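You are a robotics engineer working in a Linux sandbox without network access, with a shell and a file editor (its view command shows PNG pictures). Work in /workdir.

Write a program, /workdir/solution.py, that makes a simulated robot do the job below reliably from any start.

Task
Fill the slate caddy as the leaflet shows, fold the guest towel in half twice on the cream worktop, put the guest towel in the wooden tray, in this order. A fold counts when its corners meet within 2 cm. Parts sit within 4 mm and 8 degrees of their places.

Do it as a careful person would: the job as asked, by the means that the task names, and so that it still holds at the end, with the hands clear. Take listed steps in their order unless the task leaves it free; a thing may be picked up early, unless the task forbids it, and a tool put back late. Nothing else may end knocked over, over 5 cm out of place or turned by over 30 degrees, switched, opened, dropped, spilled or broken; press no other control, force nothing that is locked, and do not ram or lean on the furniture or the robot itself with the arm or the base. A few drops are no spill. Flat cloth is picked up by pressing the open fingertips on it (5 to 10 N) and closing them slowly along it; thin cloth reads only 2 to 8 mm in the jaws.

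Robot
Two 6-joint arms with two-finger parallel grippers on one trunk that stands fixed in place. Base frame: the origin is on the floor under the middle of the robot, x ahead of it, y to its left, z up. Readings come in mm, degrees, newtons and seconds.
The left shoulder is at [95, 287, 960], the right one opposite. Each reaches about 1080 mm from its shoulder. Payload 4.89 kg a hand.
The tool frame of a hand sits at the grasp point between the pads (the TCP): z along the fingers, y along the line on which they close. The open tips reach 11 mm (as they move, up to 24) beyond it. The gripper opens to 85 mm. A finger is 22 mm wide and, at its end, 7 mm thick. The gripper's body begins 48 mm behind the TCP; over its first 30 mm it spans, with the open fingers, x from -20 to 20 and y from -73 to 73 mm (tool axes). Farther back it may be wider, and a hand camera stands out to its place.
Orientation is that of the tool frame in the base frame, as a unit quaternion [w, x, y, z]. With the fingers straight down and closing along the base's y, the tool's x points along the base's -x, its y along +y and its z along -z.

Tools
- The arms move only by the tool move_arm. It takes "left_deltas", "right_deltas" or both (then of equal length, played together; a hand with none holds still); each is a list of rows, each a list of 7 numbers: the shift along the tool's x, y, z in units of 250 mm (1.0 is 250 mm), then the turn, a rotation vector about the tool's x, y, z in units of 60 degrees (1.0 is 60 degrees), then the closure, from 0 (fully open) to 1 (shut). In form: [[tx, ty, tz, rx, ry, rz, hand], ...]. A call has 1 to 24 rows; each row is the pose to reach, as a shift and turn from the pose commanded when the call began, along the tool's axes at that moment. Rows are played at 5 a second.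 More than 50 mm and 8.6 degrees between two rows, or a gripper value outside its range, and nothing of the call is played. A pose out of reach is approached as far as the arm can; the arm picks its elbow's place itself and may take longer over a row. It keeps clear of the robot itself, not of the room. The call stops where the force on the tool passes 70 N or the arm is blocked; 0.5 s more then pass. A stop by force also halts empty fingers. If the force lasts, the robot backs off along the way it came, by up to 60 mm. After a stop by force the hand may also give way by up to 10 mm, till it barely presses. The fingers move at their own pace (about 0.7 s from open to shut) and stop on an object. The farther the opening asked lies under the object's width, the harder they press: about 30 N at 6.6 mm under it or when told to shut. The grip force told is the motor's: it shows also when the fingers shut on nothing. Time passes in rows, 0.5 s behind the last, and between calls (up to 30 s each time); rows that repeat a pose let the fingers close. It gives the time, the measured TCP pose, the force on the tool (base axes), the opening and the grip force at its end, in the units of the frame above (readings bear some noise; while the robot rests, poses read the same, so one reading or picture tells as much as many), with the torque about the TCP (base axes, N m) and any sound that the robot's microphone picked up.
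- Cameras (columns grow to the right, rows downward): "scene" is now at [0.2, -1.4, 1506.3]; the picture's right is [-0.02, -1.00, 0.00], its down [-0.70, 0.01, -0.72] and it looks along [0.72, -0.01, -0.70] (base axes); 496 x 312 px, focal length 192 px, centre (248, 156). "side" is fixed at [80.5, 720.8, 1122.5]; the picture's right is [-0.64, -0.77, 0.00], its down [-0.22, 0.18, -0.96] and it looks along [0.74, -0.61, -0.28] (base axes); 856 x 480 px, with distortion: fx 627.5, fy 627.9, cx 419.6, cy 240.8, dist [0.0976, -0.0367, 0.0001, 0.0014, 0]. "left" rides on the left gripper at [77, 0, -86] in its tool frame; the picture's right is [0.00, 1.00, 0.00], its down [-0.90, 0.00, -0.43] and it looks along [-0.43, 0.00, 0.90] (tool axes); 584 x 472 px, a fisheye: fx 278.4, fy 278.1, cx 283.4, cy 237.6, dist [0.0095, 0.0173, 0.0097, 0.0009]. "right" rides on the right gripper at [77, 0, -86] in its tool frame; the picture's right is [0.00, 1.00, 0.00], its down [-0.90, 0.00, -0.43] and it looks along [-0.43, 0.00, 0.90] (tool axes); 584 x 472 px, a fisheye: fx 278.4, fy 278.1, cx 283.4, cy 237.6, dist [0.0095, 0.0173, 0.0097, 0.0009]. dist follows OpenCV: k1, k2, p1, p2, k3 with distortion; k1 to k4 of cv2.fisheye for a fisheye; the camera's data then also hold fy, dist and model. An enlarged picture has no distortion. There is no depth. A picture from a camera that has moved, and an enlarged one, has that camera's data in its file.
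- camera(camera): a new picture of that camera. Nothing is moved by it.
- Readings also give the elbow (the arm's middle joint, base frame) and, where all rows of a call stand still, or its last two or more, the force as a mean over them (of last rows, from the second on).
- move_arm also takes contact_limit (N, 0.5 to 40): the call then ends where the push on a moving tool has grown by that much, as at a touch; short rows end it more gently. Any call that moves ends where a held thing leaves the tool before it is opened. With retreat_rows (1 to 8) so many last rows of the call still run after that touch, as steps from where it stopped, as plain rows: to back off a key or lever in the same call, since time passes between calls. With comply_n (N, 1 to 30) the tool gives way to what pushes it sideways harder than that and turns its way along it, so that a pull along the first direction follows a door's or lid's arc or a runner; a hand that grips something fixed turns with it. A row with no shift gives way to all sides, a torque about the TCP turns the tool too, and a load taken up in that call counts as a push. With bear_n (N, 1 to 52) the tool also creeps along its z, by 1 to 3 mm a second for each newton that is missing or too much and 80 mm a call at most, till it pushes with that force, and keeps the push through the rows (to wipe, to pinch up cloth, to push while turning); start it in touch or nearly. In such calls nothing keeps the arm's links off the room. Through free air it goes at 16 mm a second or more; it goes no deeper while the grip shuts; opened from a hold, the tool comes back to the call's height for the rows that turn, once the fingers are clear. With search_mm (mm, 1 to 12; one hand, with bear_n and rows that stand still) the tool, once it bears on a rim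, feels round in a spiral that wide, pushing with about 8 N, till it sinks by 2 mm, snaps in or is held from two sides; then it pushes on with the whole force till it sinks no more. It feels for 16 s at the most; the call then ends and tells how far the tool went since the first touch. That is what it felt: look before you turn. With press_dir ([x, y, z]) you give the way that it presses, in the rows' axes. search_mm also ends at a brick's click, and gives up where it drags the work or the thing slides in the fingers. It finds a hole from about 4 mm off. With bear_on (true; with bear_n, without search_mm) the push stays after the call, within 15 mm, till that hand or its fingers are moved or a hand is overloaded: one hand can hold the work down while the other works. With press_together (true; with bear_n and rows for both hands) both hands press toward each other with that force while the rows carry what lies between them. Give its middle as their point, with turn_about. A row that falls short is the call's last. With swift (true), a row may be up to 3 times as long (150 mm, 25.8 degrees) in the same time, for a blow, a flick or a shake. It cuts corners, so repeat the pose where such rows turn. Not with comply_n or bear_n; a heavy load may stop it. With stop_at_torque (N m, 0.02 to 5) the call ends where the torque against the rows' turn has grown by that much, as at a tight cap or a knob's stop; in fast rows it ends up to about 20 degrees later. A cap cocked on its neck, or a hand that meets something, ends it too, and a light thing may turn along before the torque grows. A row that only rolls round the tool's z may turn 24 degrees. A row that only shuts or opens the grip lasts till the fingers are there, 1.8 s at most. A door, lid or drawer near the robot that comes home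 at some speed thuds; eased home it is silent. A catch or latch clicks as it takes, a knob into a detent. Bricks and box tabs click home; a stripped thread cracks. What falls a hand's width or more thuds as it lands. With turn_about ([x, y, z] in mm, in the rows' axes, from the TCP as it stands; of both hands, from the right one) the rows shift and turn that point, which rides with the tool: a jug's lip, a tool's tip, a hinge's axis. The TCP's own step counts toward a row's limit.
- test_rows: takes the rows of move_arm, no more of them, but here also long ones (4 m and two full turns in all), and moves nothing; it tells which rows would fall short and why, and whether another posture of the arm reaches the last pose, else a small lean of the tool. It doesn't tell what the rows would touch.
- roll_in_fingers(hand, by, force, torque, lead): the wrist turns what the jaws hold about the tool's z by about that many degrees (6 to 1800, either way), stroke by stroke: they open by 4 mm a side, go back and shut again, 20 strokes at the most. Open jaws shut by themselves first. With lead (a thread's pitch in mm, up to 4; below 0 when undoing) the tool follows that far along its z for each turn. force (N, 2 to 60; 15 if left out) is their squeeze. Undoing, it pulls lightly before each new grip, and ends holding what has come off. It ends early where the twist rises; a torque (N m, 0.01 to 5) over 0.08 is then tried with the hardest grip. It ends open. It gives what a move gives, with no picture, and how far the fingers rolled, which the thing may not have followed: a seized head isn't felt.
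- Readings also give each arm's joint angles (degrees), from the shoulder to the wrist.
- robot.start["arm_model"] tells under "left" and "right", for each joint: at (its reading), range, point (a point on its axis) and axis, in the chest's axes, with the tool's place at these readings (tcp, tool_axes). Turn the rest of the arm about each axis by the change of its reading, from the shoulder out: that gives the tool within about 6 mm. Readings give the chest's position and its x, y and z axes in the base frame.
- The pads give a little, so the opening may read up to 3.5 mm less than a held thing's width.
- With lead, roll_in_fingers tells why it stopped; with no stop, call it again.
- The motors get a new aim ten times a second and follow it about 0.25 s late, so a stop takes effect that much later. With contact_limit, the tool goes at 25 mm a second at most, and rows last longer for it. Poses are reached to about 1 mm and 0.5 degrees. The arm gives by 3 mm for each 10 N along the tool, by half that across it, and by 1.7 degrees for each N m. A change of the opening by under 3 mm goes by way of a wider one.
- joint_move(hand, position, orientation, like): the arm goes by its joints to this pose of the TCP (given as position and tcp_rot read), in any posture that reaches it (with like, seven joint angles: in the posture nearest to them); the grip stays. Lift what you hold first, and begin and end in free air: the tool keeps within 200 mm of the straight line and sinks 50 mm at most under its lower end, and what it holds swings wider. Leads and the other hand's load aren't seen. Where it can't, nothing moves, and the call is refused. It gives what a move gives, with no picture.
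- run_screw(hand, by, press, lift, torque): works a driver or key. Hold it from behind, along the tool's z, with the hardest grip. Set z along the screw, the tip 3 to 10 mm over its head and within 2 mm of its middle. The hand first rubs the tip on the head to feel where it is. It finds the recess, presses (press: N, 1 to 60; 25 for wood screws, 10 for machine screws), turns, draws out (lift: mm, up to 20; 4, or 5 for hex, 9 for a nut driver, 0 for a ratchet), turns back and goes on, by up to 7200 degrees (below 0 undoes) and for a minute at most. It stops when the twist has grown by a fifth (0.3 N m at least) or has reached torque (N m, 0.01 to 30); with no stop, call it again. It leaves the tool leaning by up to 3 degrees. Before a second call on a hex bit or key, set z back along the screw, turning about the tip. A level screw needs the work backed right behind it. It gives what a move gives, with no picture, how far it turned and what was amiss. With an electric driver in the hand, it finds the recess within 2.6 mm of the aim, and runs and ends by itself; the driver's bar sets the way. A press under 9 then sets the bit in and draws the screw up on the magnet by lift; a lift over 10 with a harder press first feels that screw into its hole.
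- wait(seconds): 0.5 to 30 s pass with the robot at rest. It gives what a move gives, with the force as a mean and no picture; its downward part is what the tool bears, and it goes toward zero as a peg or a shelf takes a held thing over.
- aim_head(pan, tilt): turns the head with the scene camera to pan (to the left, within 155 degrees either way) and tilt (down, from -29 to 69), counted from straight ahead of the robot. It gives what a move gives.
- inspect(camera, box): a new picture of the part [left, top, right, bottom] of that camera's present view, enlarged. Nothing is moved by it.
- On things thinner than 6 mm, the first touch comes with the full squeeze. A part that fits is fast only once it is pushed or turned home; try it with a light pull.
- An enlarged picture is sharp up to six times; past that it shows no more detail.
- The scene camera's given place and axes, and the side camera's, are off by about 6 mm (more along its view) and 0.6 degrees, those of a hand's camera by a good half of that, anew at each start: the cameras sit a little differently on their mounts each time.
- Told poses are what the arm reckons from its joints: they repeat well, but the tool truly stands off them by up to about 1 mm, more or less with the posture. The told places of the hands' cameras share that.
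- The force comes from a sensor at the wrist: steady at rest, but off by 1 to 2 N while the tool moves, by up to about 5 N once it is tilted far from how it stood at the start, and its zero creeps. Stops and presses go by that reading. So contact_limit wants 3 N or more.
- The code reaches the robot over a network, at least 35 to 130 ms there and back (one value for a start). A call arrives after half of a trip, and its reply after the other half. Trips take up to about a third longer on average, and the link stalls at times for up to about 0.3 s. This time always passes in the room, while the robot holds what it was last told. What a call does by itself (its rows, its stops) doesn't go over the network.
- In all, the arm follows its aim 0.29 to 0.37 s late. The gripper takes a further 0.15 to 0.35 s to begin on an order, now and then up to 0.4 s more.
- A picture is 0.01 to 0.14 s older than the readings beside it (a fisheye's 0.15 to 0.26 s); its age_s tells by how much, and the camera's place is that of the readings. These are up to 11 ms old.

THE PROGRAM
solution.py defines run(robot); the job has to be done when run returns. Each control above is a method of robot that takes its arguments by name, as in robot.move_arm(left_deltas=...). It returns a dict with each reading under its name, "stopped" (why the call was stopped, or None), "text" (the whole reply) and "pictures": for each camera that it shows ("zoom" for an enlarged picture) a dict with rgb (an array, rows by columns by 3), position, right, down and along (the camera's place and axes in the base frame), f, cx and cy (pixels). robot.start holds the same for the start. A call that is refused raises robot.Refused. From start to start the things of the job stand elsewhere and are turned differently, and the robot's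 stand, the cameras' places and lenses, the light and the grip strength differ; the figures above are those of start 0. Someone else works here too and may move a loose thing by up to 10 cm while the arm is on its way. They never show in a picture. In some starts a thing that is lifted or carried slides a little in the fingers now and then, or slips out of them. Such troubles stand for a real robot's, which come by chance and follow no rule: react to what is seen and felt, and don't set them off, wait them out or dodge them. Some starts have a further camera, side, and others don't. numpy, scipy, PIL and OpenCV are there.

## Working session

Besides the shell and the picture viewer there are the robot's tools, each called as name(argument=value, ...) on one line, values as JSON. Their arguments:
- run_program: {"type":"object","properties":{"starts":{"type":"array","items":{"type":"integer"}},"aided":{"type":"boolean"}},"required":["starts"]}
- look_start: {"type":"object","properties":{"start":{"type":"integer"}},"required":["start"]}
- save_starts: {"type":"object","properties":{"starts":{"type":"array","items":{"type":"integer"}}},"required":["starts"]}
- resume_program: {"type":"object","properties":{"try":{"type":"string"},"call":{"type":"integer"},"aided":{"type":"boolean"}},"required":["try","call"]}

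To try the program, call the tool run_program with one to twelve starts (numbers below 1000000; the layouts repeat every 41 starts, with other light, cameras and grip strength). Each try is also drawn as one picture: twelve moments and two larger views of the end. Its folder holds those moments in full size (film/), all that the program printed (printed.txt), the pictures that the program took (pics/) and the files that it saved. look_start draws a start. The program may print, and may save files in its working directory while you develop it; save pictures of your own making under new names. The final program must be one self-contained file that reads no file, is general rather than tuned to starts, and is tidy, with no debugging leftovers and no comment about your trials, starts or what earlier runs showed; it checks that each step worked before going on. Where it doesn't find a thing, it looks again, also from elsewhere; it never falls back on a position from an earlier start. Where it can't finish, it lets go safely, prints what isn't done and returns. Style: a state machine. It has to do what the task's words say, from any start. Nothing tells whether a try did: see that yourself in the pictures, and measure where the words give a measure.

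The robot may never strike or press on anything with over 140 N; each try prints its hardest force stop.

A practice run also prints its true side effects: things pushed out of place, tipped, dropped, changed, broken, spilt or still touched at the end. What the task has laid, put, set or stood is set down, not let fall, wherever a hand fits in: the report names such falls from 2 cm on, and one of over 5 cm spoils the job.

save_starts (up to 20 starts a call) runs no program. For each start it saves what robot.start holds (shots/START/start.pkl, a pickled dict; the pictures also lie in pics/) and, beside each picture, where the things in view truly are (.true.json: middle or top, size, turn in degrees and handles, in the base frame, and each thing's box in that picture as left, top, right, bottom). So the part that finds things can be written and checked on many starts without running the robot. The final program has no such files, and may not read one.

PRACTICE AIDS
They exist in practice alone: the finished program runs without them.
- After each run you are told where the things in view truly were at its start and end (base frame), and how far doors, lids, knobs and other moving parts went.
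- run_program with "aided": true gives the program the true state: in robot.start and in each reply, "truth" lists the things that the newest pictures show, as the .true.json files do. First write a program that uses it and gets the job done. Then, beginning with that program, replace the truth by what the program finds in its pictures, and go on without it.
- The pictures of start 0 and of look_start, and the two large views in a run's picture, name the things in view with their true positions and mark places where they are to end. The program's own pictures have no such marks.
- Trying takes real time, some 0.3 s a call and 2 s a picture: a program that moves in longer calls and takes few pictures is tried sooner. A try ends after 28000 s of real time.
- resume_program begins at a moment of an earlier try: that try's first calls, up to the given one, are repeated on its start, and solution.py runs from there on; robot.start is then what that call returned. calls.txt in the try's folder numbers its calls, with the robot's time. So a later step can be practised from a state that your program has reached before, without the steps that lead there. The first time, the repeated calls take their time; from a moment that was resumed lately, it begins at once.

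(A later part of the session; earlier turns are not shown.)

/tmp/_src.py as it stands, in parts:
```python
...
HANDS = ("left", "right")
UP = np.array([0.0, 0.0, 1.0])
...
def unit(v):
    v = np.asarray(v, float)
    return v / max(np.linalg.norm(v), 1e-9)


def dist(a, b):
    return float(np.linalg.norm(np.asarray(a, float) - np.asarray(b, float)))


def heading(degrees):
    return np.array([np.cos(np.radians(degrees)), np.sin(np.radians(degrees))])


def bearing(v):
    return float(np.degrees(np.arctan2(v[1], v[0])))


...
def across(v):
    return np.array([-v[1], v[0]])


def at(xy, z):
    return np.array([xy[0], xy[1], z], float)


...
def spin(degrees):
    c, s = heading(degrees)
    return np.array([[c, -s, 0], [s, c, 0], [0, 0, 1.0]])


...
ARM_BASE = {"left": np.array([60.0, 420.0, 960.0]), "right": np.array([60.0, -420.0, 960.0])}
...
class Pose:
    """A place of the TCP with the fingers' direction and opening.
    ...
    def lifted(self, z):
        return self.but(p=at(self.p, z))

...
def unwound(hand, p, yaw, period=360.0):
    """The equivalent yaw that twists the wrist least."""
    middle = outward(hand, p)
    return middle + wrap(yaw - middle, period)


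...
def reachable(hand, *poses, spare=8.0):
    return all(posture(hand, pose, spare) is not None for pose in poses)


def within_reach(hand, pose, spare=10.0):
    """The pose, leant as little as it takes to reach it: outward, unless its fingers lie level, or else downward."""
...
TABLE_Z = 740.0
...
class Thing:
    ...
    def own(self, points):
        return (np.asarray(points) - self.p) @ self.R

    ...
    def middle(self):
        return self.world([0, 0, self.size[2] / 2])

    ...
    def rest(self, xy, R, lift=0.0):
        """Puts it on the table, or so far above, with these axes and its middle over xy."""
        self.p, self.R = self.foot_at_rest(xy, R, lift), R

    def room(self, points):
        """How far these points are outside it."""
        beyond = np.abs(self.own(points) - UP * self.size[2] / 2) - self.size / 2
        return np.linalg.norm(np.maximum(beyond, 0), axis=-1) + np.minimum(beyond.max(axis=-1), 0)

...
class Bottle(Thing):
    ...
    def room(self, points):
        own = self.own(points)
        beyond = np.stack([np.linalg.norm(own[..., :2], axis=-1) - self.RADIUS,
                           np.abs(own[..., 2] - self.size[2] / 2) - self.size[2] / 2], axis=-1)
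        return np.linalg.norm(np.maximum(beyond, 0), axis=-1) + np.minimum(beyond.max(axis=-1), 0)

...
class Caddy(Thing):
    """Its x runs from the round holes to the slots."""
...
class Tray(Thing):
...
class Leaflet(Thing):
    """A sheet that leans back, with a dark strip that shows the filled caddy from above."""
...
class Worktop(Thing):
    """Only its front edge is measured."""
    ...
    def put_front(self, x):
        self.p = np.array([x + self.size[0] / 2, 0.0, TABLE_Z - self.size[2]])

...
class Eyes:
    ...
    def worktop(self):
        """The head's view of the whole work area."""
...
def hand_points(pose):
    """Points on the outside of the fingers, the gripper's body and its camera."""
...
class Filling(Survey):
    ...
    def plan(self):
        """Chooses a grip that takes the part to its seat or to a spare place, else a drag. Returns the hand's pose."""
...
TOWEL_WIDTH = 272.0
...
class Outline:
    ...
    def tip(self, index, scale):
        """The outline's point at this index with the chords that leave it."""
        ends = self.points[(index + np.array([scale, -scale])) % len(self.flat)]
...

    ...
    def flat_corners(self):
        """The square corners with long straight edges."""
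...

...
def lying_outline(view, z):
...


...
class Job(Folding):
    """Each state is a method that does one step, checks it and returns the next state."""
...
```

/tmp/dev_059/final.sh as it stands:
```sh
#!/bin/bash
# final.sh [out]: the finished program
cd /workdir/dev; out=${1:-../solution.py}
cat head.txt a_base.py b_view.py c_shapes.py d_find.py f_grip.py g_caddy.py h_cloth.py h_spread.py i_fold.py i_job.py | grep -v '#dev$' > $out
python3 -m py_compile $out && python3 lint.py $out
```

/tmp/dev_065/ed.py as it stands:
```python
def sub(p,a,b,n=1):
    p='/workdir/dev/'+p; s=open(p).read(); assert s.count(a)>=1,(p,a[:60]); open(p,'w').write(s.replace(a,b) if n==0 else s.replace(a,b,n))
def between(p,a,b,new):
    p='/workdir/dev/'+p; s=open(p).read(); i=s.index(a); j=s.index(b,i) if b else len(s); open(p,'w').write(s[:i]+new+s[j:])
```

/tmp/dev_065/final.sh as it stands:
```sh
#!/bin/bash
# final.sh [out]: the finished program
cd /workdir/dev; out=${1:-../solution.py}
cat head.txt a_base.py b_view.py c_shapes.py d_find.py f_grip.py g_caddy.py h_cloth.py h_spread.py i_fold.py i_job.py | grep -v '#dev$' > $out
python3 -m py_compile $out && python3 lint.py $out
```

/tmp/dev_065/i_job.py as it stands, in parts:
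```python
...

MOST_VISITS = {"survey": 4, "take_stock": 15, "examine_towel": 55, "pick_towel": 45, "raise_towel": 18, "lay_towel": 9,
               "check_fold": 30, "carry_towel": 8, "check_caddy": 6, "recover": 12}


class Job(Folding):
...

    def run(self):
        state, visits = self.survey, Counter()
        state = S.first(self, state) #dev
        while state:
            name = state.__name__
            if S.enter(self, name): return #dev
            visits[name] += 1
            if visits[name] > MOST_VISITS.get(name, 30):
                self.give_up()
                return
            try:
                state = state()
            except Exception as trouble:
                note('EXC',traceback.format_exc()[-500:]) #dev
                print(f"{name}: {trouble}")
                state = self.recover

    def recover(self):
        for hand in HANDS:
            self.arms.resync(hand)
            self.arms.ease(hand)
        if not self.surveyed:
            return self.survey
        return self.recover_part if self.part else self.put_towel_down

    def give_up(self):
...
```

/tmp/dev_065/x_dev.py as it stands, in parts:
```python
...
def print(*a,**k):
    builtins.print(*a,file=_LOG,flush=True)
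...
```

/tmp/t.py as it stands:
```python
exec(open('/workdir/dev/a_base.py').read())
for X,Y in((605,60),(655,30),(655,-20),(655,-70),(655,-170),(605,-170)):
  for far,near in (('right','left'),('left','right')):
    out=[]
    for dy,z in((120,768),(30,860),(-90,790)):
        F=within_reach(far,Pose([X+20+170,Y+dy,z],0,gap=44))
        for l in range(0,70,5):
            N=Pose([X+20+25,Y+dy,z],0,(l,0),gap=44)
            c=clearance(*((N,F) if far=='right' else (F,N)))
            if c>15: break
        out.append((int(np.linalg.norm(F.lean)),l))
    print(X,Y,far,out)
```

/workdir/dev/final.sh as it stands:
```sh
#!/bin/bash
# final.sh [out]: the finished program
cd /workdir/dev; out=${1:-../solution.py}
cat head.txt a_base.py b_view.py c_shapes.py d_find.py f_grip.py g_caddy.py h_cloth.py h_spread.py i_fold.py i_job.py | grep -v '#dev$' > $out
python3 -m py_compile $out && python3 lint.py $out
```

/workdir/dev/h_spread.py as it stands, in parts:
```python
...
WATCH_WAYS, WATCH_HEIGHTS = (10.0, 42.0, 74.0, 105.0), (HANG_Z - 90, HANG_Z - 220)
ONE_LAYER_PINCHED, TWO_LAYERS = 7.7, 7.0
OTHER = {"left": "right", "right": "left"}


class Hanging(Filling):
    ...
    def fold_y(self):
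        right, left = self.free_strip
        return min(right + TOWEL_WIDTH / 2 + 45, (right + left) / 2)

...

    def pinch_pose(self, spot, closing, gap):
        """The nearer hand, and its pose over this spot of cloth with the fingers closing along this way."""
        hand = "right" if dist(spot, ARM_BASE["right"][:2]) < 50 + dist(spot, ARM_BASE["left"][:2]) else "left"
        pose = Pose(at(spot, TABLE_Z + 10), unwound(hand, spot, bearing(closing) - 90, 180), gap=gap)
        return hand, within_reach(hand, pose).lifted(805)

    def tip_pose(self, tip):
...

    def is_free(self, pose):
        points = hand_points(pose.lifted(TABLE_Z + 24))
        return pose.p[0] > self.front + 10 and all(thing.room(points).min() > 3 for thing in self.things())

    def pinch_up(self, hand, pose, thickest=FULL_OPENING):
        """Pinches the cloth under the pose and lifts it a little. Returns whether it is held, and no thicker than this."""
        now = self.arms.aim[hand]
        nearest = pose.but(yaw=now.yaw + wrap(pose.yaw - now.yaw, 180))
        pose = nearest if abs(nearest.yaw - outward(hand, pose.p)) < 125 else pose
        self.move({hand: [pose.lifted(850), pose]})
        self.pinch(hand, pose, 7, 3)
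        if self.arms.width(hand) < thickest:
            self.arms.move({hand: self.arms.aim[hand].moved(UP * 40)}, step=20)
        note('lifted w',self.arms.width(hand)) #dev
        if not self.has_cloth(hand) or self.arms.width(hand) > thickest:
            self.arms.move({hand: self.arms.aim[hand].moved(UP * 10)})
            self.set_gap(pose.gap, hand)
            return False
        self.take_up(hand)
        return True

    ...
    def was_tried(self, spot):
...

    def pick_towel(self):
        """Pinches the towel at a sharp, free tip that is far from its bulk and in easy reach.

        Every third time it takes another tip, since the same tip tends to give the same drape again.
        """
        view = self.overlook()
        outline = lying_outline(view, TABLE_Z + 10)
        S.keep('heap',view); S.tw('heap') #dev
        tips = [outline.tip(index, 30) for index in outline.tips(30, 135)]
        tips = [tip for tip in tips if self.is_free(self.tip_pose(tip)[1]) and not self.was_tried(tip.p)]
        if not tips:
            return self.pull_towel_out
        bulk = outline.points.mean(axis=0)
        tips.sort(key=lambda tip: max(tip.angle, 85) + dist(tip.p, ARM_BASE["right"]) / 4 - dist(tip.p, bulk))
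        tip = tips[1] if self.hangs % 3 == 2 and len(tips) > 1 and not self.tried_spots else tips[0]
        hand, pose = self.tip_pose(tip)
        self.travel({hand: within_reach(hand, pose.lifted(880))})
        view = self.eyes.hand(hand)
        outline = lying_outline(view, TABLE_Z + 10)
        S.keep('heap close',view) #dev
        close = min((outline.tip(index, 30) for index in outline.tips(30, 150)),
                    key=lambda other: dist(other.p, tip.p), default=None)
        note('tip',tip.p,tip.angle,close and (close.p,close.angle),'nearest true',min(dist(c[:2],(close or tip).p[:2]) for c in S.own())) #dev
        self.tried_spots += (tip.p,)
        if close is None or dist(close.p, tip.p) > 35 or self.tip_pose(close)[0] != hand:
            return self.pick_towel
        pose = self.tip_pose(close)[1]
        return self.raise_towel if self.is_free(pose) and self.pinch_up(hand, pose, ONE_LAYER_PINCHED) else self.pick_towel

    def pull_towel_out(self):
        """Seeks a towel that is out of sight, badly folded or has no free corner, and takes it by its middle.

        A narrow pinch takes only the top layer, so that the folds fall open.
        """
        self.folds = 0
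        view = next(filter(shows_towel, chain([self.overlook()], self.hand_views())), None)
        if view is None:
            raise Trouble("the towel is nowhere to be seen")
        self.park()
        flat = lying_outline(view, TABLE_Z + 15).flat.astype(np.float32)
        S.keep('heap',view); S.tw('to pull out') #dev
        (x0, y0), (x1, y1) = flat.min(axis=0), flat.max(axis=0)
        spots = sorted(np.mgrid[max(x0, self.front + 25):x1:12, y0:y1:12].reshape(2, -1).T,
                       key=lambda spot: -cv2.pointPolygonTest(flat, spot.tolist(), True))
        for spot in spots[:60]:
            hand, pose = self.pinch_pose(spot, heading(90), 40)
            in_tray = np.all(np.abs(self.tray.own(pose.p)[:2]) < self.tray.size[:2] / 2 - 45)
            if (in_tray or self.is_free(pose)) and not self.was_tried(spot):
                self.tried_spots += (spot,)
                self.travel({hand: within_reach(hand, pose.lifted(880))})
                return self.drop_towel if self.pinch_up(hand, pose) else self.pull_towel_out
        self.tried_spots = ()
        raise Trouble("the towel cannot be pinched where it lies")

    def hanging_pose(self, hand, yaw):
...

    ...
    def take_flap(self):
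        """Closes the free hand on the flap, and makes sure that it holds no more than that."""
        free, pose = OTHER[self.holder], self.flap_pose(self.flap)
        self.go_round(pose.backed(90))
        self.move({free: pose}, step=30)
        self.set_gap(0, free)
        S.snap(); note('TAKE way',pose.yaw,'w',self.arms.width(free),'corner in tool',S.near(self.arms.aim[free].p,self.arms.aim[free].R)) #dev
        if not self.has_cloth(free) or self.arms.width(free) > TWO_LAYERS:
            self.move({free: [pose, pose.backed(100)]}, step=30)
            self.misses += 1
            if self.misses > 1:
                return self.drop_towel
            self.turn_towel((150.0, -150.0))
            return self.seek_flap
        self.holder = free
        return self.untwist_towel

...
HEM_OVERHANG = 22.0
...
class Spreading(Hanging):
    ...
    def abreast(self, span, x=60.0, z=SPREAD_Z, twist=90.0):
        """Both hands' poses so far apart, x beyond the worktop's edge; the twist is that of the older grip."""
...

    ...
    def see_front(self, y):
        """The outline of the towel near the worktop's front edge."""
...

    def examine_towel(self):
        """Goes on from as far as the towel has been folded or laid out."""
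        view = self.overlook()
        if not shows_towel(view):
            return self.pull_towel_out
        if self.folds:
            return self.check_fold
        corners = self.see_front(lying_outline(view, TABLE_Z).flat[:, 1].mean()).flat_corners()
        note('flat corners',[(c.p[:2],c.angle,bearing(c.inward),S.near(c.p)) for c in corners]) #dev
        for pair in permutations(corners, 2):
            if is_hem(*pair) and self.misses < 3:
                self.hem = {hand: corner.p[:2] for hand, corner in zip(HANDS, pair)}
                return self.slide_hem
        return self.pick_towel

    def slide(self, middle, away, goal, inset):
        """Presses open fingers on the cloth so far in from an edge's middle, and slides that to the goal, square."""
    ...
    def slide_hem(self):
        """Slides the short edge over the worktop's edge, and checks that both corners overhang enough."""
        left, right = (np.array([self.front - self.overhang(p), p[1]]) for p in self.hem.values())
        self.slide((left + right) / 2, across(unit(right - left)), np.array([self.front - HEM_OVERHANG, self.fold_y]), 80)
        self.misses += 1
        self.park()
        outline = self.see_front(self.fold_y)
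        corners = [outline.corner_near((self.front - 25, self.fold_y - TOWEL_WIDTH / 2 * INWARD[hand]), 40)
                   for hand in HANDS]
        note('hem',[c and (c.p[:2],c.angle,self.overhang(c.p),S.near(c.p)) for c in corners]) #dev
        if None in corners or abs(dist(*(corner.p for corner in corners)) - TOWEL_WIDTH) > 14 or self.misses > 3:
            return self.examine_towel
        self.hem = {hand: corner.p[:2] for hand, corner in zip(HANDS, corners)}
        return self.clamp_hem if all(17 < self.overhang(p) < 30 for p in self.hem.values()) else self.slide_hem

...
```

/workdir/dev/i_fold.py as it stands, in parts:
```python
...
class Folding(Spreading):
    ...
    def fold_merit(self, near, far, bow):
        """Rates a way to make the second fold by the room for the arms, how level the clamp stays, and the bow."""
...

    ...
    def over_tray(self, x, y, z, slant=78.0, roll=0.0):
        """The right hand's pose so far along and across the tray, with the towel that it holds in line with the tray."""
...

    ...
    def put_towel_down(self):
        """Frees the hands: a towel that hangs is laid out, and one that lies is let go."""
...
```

```bash
cd /workdir; awk '/STATE untwist/{n++} n==3' runs/069_start95/log.txt | grep -vE 'track caddy|look yaw|flap' | cut -c1-200 | sed -n 8,50p; grep -h '\] hem \[' runs/0[56]*/log.txt | grep -c None;  grep -h '\] hem \[' runs/0[56]*/log.txt | wc -l
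```

```text
[698 1227s] flat corners [[[618.7 223.8] 88.9 -45.5 c0[-1 -1 1]] [[614.3 -55.9] 92.2 45.5 c3[1 2 0]] [[955.5 -55.1] 92.8 137.7 c2[-98 -3 5]]]
[698 1227s] STATE slide_hem
[701 1237s] slid l [653, 38, 754] F[1.3, 2.5, 5.7] w85.7 r [330, -660, 1060] F[-0.1, 0.0, 0.0] w50.3
[705 1245s]     towel lying [[566 174 727] [823 71 748] [822 -82 748] [580 -103 741]] open 0.72 top 790.0
[705 1245s] hem [[[554.6 171.6] 91.6 33.2 c0[11 2 -16]] [[578.9 -105.3] 92.8 13.8 c3[1 2 -2]]]
[705 1245s] STATE slide_hem
[708 1255s] slid l [658, 42, 754] F[-3.2, -0.8, 5.9] w85.7 r [330, -660, 1060] F[-0.2, 0.6, 0.2] w50.3
[712 1263s]     towel lying [[566 174 732] [823 71 748] [822 -82 748] [579 -98 740]] open 0.72 top 790.0
[712 1263s] hem [[[557.9 172.2] 90.6 30.5 c0[8 2 -11]] [[577.5 -100.5] 91.6 14.9 c3[2 3 -3]]]
[712 1263s] STATE slide_hem
[715 1272s] slid l [657, 37, 754] F[-2.9, 1.9, 5.9] w85.7 r [330, -660, 1061] F[-0.8, 0.9, 0.2] w50.3
[719 1280s]     towel lying [[566 173 734] [823 71 748] [822 -82 748] [580 -99 740]] open 0.71 top 790.0
[719 1280s] hem [[[559.9 171.6] 89.7 28.9 c0[6 1 -9]] [[577.7 -100.7] 91.8 14.7 c3[2 2 -3]]]
[719 1280s] STATE slide_hem
[722 1290s] slid l [653, 43, 754] F[-0.7, -1.2, 5.3] w86.0 r [330, -660, 1060] F[-1.2, 0.7, -0.2] w50.3
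[726 1298s]     towel lying [[566 175 733] [823 71 748] [822 -82 748] [578 -96 740]] open 0.71 top 790.0
[726 1298s] hem [[[559.3 173.1] 90.5 29.4 c0[7 2 -10]] [[576.0 -98.5] 92.1 16.1 c3[2 2 -3]]]
[726 1298s] STATE examine_towel
[731 1300s]     towel lying [[566 175 733] [823 71 748] [822 -82 748] [578 -96 740]] open 0.71 top 790.0
[731 1300s] flat corners [[[559.3 173.3] 90.6 -39.2 c0[7 2 -10]] [[576.0 -98.4] 92.0 48.6 c3[2 2 -3]] [[917.8 -71.3] 91.8 142.8 c2[-96 -11 5]]]
[731 1300s] STATE pick_towel
[735 1302s]     towel heap [[566 175 733] [823 71 748] [822 -82 748] [578 -96 740]] open 0.71 top 790.0
[737 1308s] tip [907.6 -68.6 750.0] 101.3 [[906.5 -69.8 750.0] 97.2] nearest true 85.4
[740 1319s] pinch l [300, 740, 1060] F[-1.0, 0.1, -0.2] w84.7 r [896, -61, 766] F[-1.2, 2.2, 6.3] w8.2
[740 1319s] lifted w 8.20
[742 1322s] STATE pick_towel
[747 1328s]     towel heap [[565 173 732] [824 69 748] [829 -89 746] [590 -104 743]] open 0.72 top 790.0
[749 1334s] tip [894.3 133.8 750.0] 118.8 [[876.8 133.6 750.0] 141.3] nearest true 83.5
[752 1340s] pinch l [867, 124, 771] F[0.3, 1.7, 7.3] w8.5 r [330, -660, 1060] F[-1.1, 0.3, -0.6] w50.0
[752 1340s] lifted w 8.50
[754 1343s] STATE pick_towel
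[759 1350s]     towel heap [[571 175 739] [805 74 758] [838 -84 747] [589 -103 743]] open 0.72 top 775.0
[761 1355s] tip [841.8 154.0 750.0] 124.5 [[864.7 139.9 750.0] 124.1] nearest true 89.0
[764 1362s] pinch l [859, 128, 773] F[0.5, 0.5, 6.8] w8.2 r [330, -660, 1060] F[-1.1, -0.3, -0.1] w50.0
[764 1362s] lifted w 8.20
[766 1365s] STATE pick_towel
[771 1373s]     towel heap [[578 178 742] [831 68 766] [843 -80 748] [588 -100 743]] open 0.72 top 771.0
[773 1378s] tip [904.9 82.3 750.0] 124.7 [[869.6 146.1 750.0] 131.0] nearest true 87.1
[773 1378s] STATE pick_towel
[778 1385s]     towel heap [[578 178 742] [831 68 766] [843 -80 748] [588 -100 743]] open 0.72 top 771.0
[778 1385s] STATE pull_towel_out
[783 1390s]     towel to pull out [[578 178 742] [831 68 766] [843 -80 748] [588 -100 743]] open 0.72 top 771.0
[787 1402s] pinch l [300, 740, 1060] F[-1.1, 0.3, -0.7] w50.3 r [718, 44, 767] F[-1.5, 1.0, 7.7] w4.1
1
41
```

```bash
cd /workdir; dev/final.sh /tmp/t.py >/dev/null; cat > /tmp/reach.py <<'E'
import importlib.util, numpy as np, types
spec=importlib.util.spec_from_file_location('sol','/tmp/t.py'); S=importlib.util.module_from_spec(spec); spec.loader.exec_module(S)
for d in range(900,1080,20):
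    row=[]
    for yaw in (-80,-40,0,40,80):
        spot=S.ARM_BASE['right'][:2]+d*S.heading(25)
        try:
            p=S.within_reach('right',S.Pose(S.at(spot,750),S.unwound('right',spot,25+yaw,180),gap=50)); row.append((round(p.slant),S.reachable('right',p.lifted(850),spare=0.0)))
        except S.Trouble: row.append(None)
    print(d,row)
J=S.Job.__new__(S.Job); J.worktop=S.Worktop(); J.tray,J.caddy,J.leaflet=S.Tray(),S.Caddy(),S.Leaflet(); J.parts=[]; J.holder='left'
for front in (595,645):
  J.worktop.put_front(front)
  for ty in range(-535,-130,50):
    J.tray.rest((front+175,ty),S.spin(0)); J.caddy.rest((front+200,ty+540),S.spin(0)); y=J.fold_y
    J.sheet=types.SimpleNamespace(corners={'left':np.array([front-23,y+138]),'right':np.array([front-23,y-138])},away=np.array([1.,0]),along=np.array([0,1.]))
    res=[]
    for hands in (S.HANDS,S.HANDS[::-1]):
        for bow in (36,24,12,0):
            try: res.append(round(J.fold_merit(*hands,bow)-129))
            except S.Trouble: res.append('X')
    ok=[]
    for name,f in (('abreast',lambda:[J.abreast(s,x,z,t) for s in(165,370) for x,z in((60,1190),(-35,1190),(305,800)) for t in (90,180,-90,-180)]),('hang',lambda:[J.hanging_pose(h,0) for h in S.HANDS]),
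        ('tray',lambda:[J.over_tray(*p) for p in((100,5,985),(85, 5, 945), (45, 16, 910), (-40, 36, 850), (-90, 44, 810), (-98, 48, 795, 66, 6), (-95, 53, 782, 47, 16))])):
        try: f()
        except S.Trouble as e: ok.append(name)
    print(front,ty,round(y),res,ok,S.reachable('right',S.Pose([front-28,y+118,750],90,(86,0),60),spare=0.0))
E
python3 /tmp/reach.py
```

```text
900 [(0, True), (0, True), (0, True), (0, True), (0, True)]
920 [(2, True), (2, True), (2, True), (2, True), (2, True)]
940 [(6, True), (6, True), (6, True), (6, True), (6, True)]
960 [(12, True), (12, True), (12, True), (12, True), (12, True)]
980 [(18, True), (18, True), (18, True), (18, True), (18, True)]
1000 [(24, True), (24, True), (24, True), (24, True), (24, True)]
1020 [(30, True), (30, True), (30, True), (30, True), (30, True)]
1040 [(40, True), (40, True), (40, True), (40, True), (40, True)]
1060 [None, None, None, None, None]
595 -535 -259 [-3, -4, -5, -6, -14, -15, -16, -17] [] False
595 -485 -209 [7, 6, 5, 4, -13, -14, -15, -20] [] True
595 -435 -159 [-1, 10, 9, 8, -9, -10, -11, -12] [] True
595 -385 -109 [-30, 8, 9, 8, -5, -6, -7, -8] [] True
595 -335 -59 [-26, -9, 9, 8, -1, -2, -3, -4] [] True
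595 -285 -9 [-1, 6, 8, 7, 5, 4, 3, 2] [] True
595 -235 41 [7, 6, 5, 4, 11, 10, 9, 8] [] True
595 -185 91 [-24, 3, 2, 1, 11, 10, 9, 8] [] True
595 -135 141 [-34, -21, 0, -1, 11, 10, 9, 8] [] True
645 -535 -259 [-11, -12, -13, -14, 'X', 'X', 'X', 'X'] ['abreast'] True
645 -485 -209 [3, 2, 1, 0, -5, -6, -7, -8] [] True
645 -435 -159 [-5, 10, 9, 8, -3, -4, -5, -6] [] True
645 -385 -109 [-16, 2, 9, 8, 1, 0, -1, -2] [] True
645 -335 -59 [-7, 9, 9, 8, 5, 4, 3, 2] [] True
645 -285 -9 [11, 10, 9, 8, 11, 10, 9, 8] [] True
645 -235 41 [10, 9, 8, 7, 11, 10, 9, 8] [] True
645 -185 91 [0, 6, 5, 4, 11, 10, 9, 8] [] True
645 -135 141 [0, 5, 4, 3, 11, 10, 9, 8] [] True
```

```bash
cd /workdir/dev; python3 - <<'E'
from ed import *
s=open('h_spread.py').read()
a=s.index('    def pinch_pose(self'); b=s.index('    def pinch_up(self')
s=s[:a]+'''    def plan_pinch(self, spot, closing, gap):
        """The nearer hand and its pose over this spot of cloth, to close along this way; None if it has no room there."""
        hand = "right" if dist(spot, ARM_BASE["right"][:2]) < 50 + dist(spot, ARM_BASE["left"][:2]) else "left"
        if spot[0] < self.front + 10 or dist(spot, ARM_BASE[hand][:2]) > PINCH_REACH:
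            return None
        pose = within_reach(hand, Pose(at(spot, TABLE_Z + 24), unwound(hand, spot, bearing(closing) - 90, 180), gap=gap))
        in_tray = np.all(np.abs(self.tray.own(pose.p)[:2]) < self.tray.size[:2] / 2 - 45)
        things = self.things(self.tray) if in_tray else self.things()
        return (hand, pose.lifted(805)) if all(thing.room(hand_points(pose)).min() > 3 for thing in things) else None

    def plan_tip(self, tip):
        return self.plan_pinch((tip.p + 14 * tip.inward)[:2], across(tip.inward), 50)

'''+s[b:]
open('h_spread.py','w').write(s)
sub('h_spread.py','within_reach(hand, Pose(at(spot, TABLE_Z + 24), unwound','within_reach(hand, Pose(at(spot, TABLE_Z + 10), unwound')
sub('h_spread.py','''        return (hand, pose.lifted(805)) if all(thing.room(hand_points(pose)).min() > 3 for thing in things) else None
''','''        points = hand_points(pose.lifted(TABLE_Z + 24))
        return (hand, pose.lifted(805)) if all(thing.room(points).min() > 3 for thing in things) else None
''')
sub('h_spread.py','if self.is_free(self.tip_pose(tip)[1]) and not self.was_tried(tip.p)]','if self.plan_tip(tip) and not self.was_tried(tip.p)]')
sub('h_spread.py','hand, pose = self.tip_pose(tip)','hand, pose = self.plan_tip(tip)')
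sub('h_spread.py','''        if close is None or dist(close.p, tip.p) > 35 or self.tip_pose(close)[0] != hand:
            return self.pick_towel
        pose = self.tip_pose(close)[1]
        return self.raise_towel if self.is_free(pose) and self.pinch_up(hand, pose, ONE_LAYER_PINCHED) else self.pick_towel
''','''        plan = close and dist(close.p, tip.p) < 35 and self.plan_tip(close)
        return self.raise_towel if plan and plan[0] == hand and self.pinch_up(*plan, ONE_LAYER_PINCHED) else self.pick_towel
''')
sub('h_spread.py','''            hand, pose = self.pinch_pose(spot, heading(90), 40)
            in_tray = np.all(np.abs(self.tray.own(pose.p)[:2]) < self.tray.size[:2] / 2 - 45)
            if (in_tray or self.is_free(pose)) and not self.was_tried(spot):
''','''            plan = self.plan_pinch(spot, heading(90), 40)
            if plan and not self.was_tried(spot):
                hand, pose = plan
''')
sub('h_spread.py','''ONE_LAYER_PINCHED, TWO_LAYERS = 7.7, 7.0
''','''ONE_LAYER_PINCHED, TWO_LAYERS = 7.7, 7.0
PINCH_REACH, RIGHTMOST_FOLD = 1030.0, -185.0
''')
sub('h_spread.py','return min(right + TOWEL_WIDTH / 2 + 45, (right + left) / 2)','return min(max(right + TOWEL_WIDTH / 2 + 45, RIGHTMOST_FOLD), (right + left) / 2)')
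sub('h_spread.py','''        if self.folds:
            return self.check_fold
        corners = self.see_front(lying_outline(view, TABLE_Z).flat[:, 1].mean()).flat_corners()
''','''        middle = lying_outline(view, TABLE_Z).points.mean(axis=0)
        if self.folds:
            return self.check_tray if self.tray.room(middle + 5 * UP) < 0 else self.check_fold
        corners = self.see_front(middle[1]).flat_corners()
''')
sub('h_spread.py','''        self.slide((left + right) / 2, across(unit(right - left)), np.array([self.front - HEM_OVERHANG, self.fold_y]), 80)
        self.misses += 1
''','''        self.misses += 1
        self.slide((left + right) / 2, across(unit(right - left)), np.array([self.front - HEM_OVERHANG, self.fold_y]), 80)
''')
sub('i_job.py','''MOST_VISITS = {"survey": 4, "take_stock": 15, "examine_towel": 55, "pick_towel": 45, "raise_towel": 18, "lay_towel": 9,
               "check_fold": 30, "carry_towel": 8, "check_caddy": 6, "recover": 12}
''','''# How often a state may be entered before the job is given up; 30 times if it is not listed.
MOST_VISITS = {"survey": 4, "take_stock": 15, "examine_towel": 90, "pick_towel": 80, "seek_flap": 60, "take_flap": 45,
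               "drop_towel": 45, "slide_hem": 45, "lay_towel": 9, "check_fold": 40, "carry_towel": 8, "check_caddy": 6,
               "recover": 15}
''')
sub('i_job.py','''    def run(self):
''','''    last_failed, stuck = None, False

    def run(self):
''')
sub('i_job.py','''                state = self.recover

    def recover(self):
''','''                self.stuck = name == self.last_failed and not self.stuck
                self.last_failed, state = name, self.recover

    def recover(self):
        """Goes on after a state has failed. If the same one failed last time, the towel is laid out anew."""
''')
sub('i_job.py','''        return self.recover_part if self.part else self.put_towel_down
''','''        if self.part:
            return self.recover_part
        state = self.put_towel_down()
        return self.pull_towel_out if state == self.examine_towel and self.stuck and not self.stowed else state
''')
E
./final.sh /tmp/t.py; sed -n '/def plan_pinch/,/def hanging_pose/p' /tmp/t.py; sed -n '/^MOST_VISITS/,$p' /tmp/t.py
```

```text
UNUSED local find_top view 575
UNUSED local edges eye 692
UNUSED local edges eye 716
lines 2630 long []
    def plan_pinch(self, spot, closing, gap):
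        """The nearer hand and its pose over this spot of cloth, to close along this way; None if it has no room there."""
        hand = "right" if dist(spot, ARM_BASE["right"][:2]) < 50 + dist(spot, ARM_BASE["left"][:2]) else "left"
        if spot[0] < self.front + 10 or dist(spot, ARM_BASE[hand][:2]) > PINCH_REACH:
            return None
        pose = within_reach(hand, Pose(at(spot, TABLE_Z + 10), unwound(hand, spot, bearing(closing) - 90, 180), gap=gap))
        in_tray = np.all(np.abs(self.tray.own(pose.p)[:2]) < self.tray.size[:2] / 2 - 45)
        things = self.things(self.tray) if in_tray else self.things()
        points = hand_points(pose.lifted(TABLE_Z + 24))
        return (hand, pose.lifted(805)) if all(thing.room(points).min() > 3 for thing in things) else None

    def plan_tip(self, tip):
        return self.plan_pinch((tip.p + 14 * tip.inward)[:2], across(tip.inward), 50)

    def pinch_up(self, hand, pose, thickest=FULL_OPENING):
        """Pinches the cloth under the pose and lifts it a little. Returns whether it is held, and no thicker than this."""
        now = self.arms.aim[hand]
        nearest = pose.but(yaw=now.yaw + wrap(pose.yaw - now.yaw, 180))
        pose = nearest if abs(nearest.yaw - outward(hand, pose.p)) < 125 else pose
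        self.move({hand: [pose.lifted(850), pose]})
        self.pinch(hand, pose, 7, 3)
        if self.arms.width(hand) < thickest:
            self.arms.move({hand: self.arms.aim[hand].moved(UP * 40)}, step=20)
        if not self.has_cloth(hand) or self.arms.width(hand) > thickest:
            self.arms.move({hand: self.arms.aim[hand].moved(UP * 10)})
            self.set_gap(pose.gap, hand)
            return False
        self.take_up(hand)
        return True

    def take_up(self, hand):
        """Notes that this hand has begun to lift the towel."""
        self.holder, self.folds, self.stowed, self.tried_spots, self.misses = hand, 0, False, (), 0

    def was_tried(self, spot):
        return any(dist(spot[:2], other[:2]) < 30 for other in self.tried_spots)

    def pick_towel(self):
        """Pinches the towel at a sharp, free tip that is far from its bulk and in easy reach.

        Every third time it takes another tip, since the same tip tends to give the same drape again.
        """
        view = self.overlook()
        outline = lying_outline(view, TABLE_Z + 10)
        tips = [outline.tip(index, 30) for index in outline.tips(30, 135)]
        tips = [tip for tip in tips if self.plan_tip(tip) and not self.was_tried(tip.p)]
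        if not tips:
            return self.pull_towel_out
        bulk = outline.points.mean(axis=0)
        tips.sort(key=lambda tip: max(tip.angle, 85) + dist(tip.p, ARM_BASE["right"]) / 4 - dist(tip.p, bulk))
        tip = tips[1] if self.hangs % 3 == 2 and len(tips) > 1 and not self.tried_spots else tips[0]
        hand, pose = self.plan_tip(tip)
        self.travel({hand: within_reach(hand, pose.lifted(880))})
        view = self.eyes.hand(hand)
        outline = lying_outline(view, TABLE_Z + 10)
        close = min((outline.tip(index, 30) for index in outline.tips(30, 150)),
                    key=lambda other: dist(other.p, tip.p), default=None)
        self.tried_spots += (tip.p,)
        plan = close and dist(close.p, tip.p) < 35 and self.plan_tip(close)
        return self.raise_towel if plan and plan[0] == hand and self.pinch_up(*plan, ONE_LAYER_PINCHED) else self.pick_towel

    def pull_towel_out(self):
        """Seeks a towel that is out of sight, badly folded or has no free corner, and takes it by its middle.

        A narrow pinch takes only the top layer, so that the folds fall open.
        """
        self.folds = 0
        view = next(filter(shows_towel, chain([self.overlook()], self.hand_views())), None)
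        if view is None:
            raise Trouble("the towel is nowhere to be seen")
        self.park()
        flat = lying_outline(view, TABLE_Z + 15).flat.astype(np.float32)
        (x0, y0), (x1, y1) = flat.min(axis=0), flat.max(axis=0)
        spots = sorted(np.mgrid[max(x0, self.front + 25):x1:12, y0:y1:12].reshape(2, -1).T,
                       key=lambda spot: -cv2.pointPolygonTest(flat, spot.tolist(), True))
        for spot in spots[:60]:
            plan = self.plan_pinch(spot, heading(90), 40)
            if plan and not self.was_tried(spot):
                hand, pose = plan
                self.tried_spots += (spot,)
                self.travel({hand: within_reach(hand, pose.lifted(880))})
                return self.drop_towel if self.pinch_up(hand, pose) else self.pull_towel_out
        self.tried_spots = ()
        raise Trouble("the towel cannot be pinched where it lies")

    def hanging_pose(self, hand, yaw):
MOST_VISITS = {"survey": 4, "take_stock": 15, "examine_towel": 90, "pick_towel": 80, "seek_flap": 60, "take_flap": 45,
               "drop_towel": 45, "slide_hem": 45, "lay_towel": 9, "check_fold": 40, "carry_towel": 8, "check_caddy": 6,
               "recover": 15}


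class Job(Folding):
    """Each state is a method that does one step, checks it and returns the next state."""

    last_failed, stuck = None, False

    def run(self):
        state, visits = self.survey, Counter()
        while state:
            name = state.__name__
            visits[name] += 1
            if visits[name] > MOST_VISITS.get(name, 30):
                self.give_up()
                return
            try:
                state = state()
            except Exception as trouble:
                print(f"{name}: {trouble}")
                self.stuck = name == self.last_failed and not self.stuck
                self.last_failed, state = name, self.recover

    def recover(self):
        """Goes on after a state has failed. If the same one failed last time, the towel is laid out anew."""
        for hand in HANDS:
            self.arms.resync(hand)
            self.arms.ease(hand)
        if not self.surveyed:
            return self.survey
        if self.part:
            return self.recover_part
        state = self.put_towel_down()
        return self.pull_towel_out if state == self.examine_towel and self.stuck and not self.stowed else state

    def give_up(self):
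        """Puts down what is held, takes the hands away and tells what is not done."""
        try:
            if self.part and self.grip and self.arms.aim[FILLER].gap == 0 and self.holding():
                self.set_part_down()
            elif self.surveyed and self.put_towel_down() == self.drop_towel:
                self.drop_towel()
            self.park()
        except Exception as trouble:
            print(f"The hands could not be cleared: {trouble}")
        undone = [f"the {part.name} is not in the caddy" for part in self.parts if part not in self.seated]
        undone += ["the towel is not folded twice"] * (self.folds < 2) + ["the towel is not in the tray"] * (not self.stowed)
        print("Not done: " + ("; ".join(undone) or "the last check of the caddy") + ".")


def run(robot):
    Job(robot).run()
```

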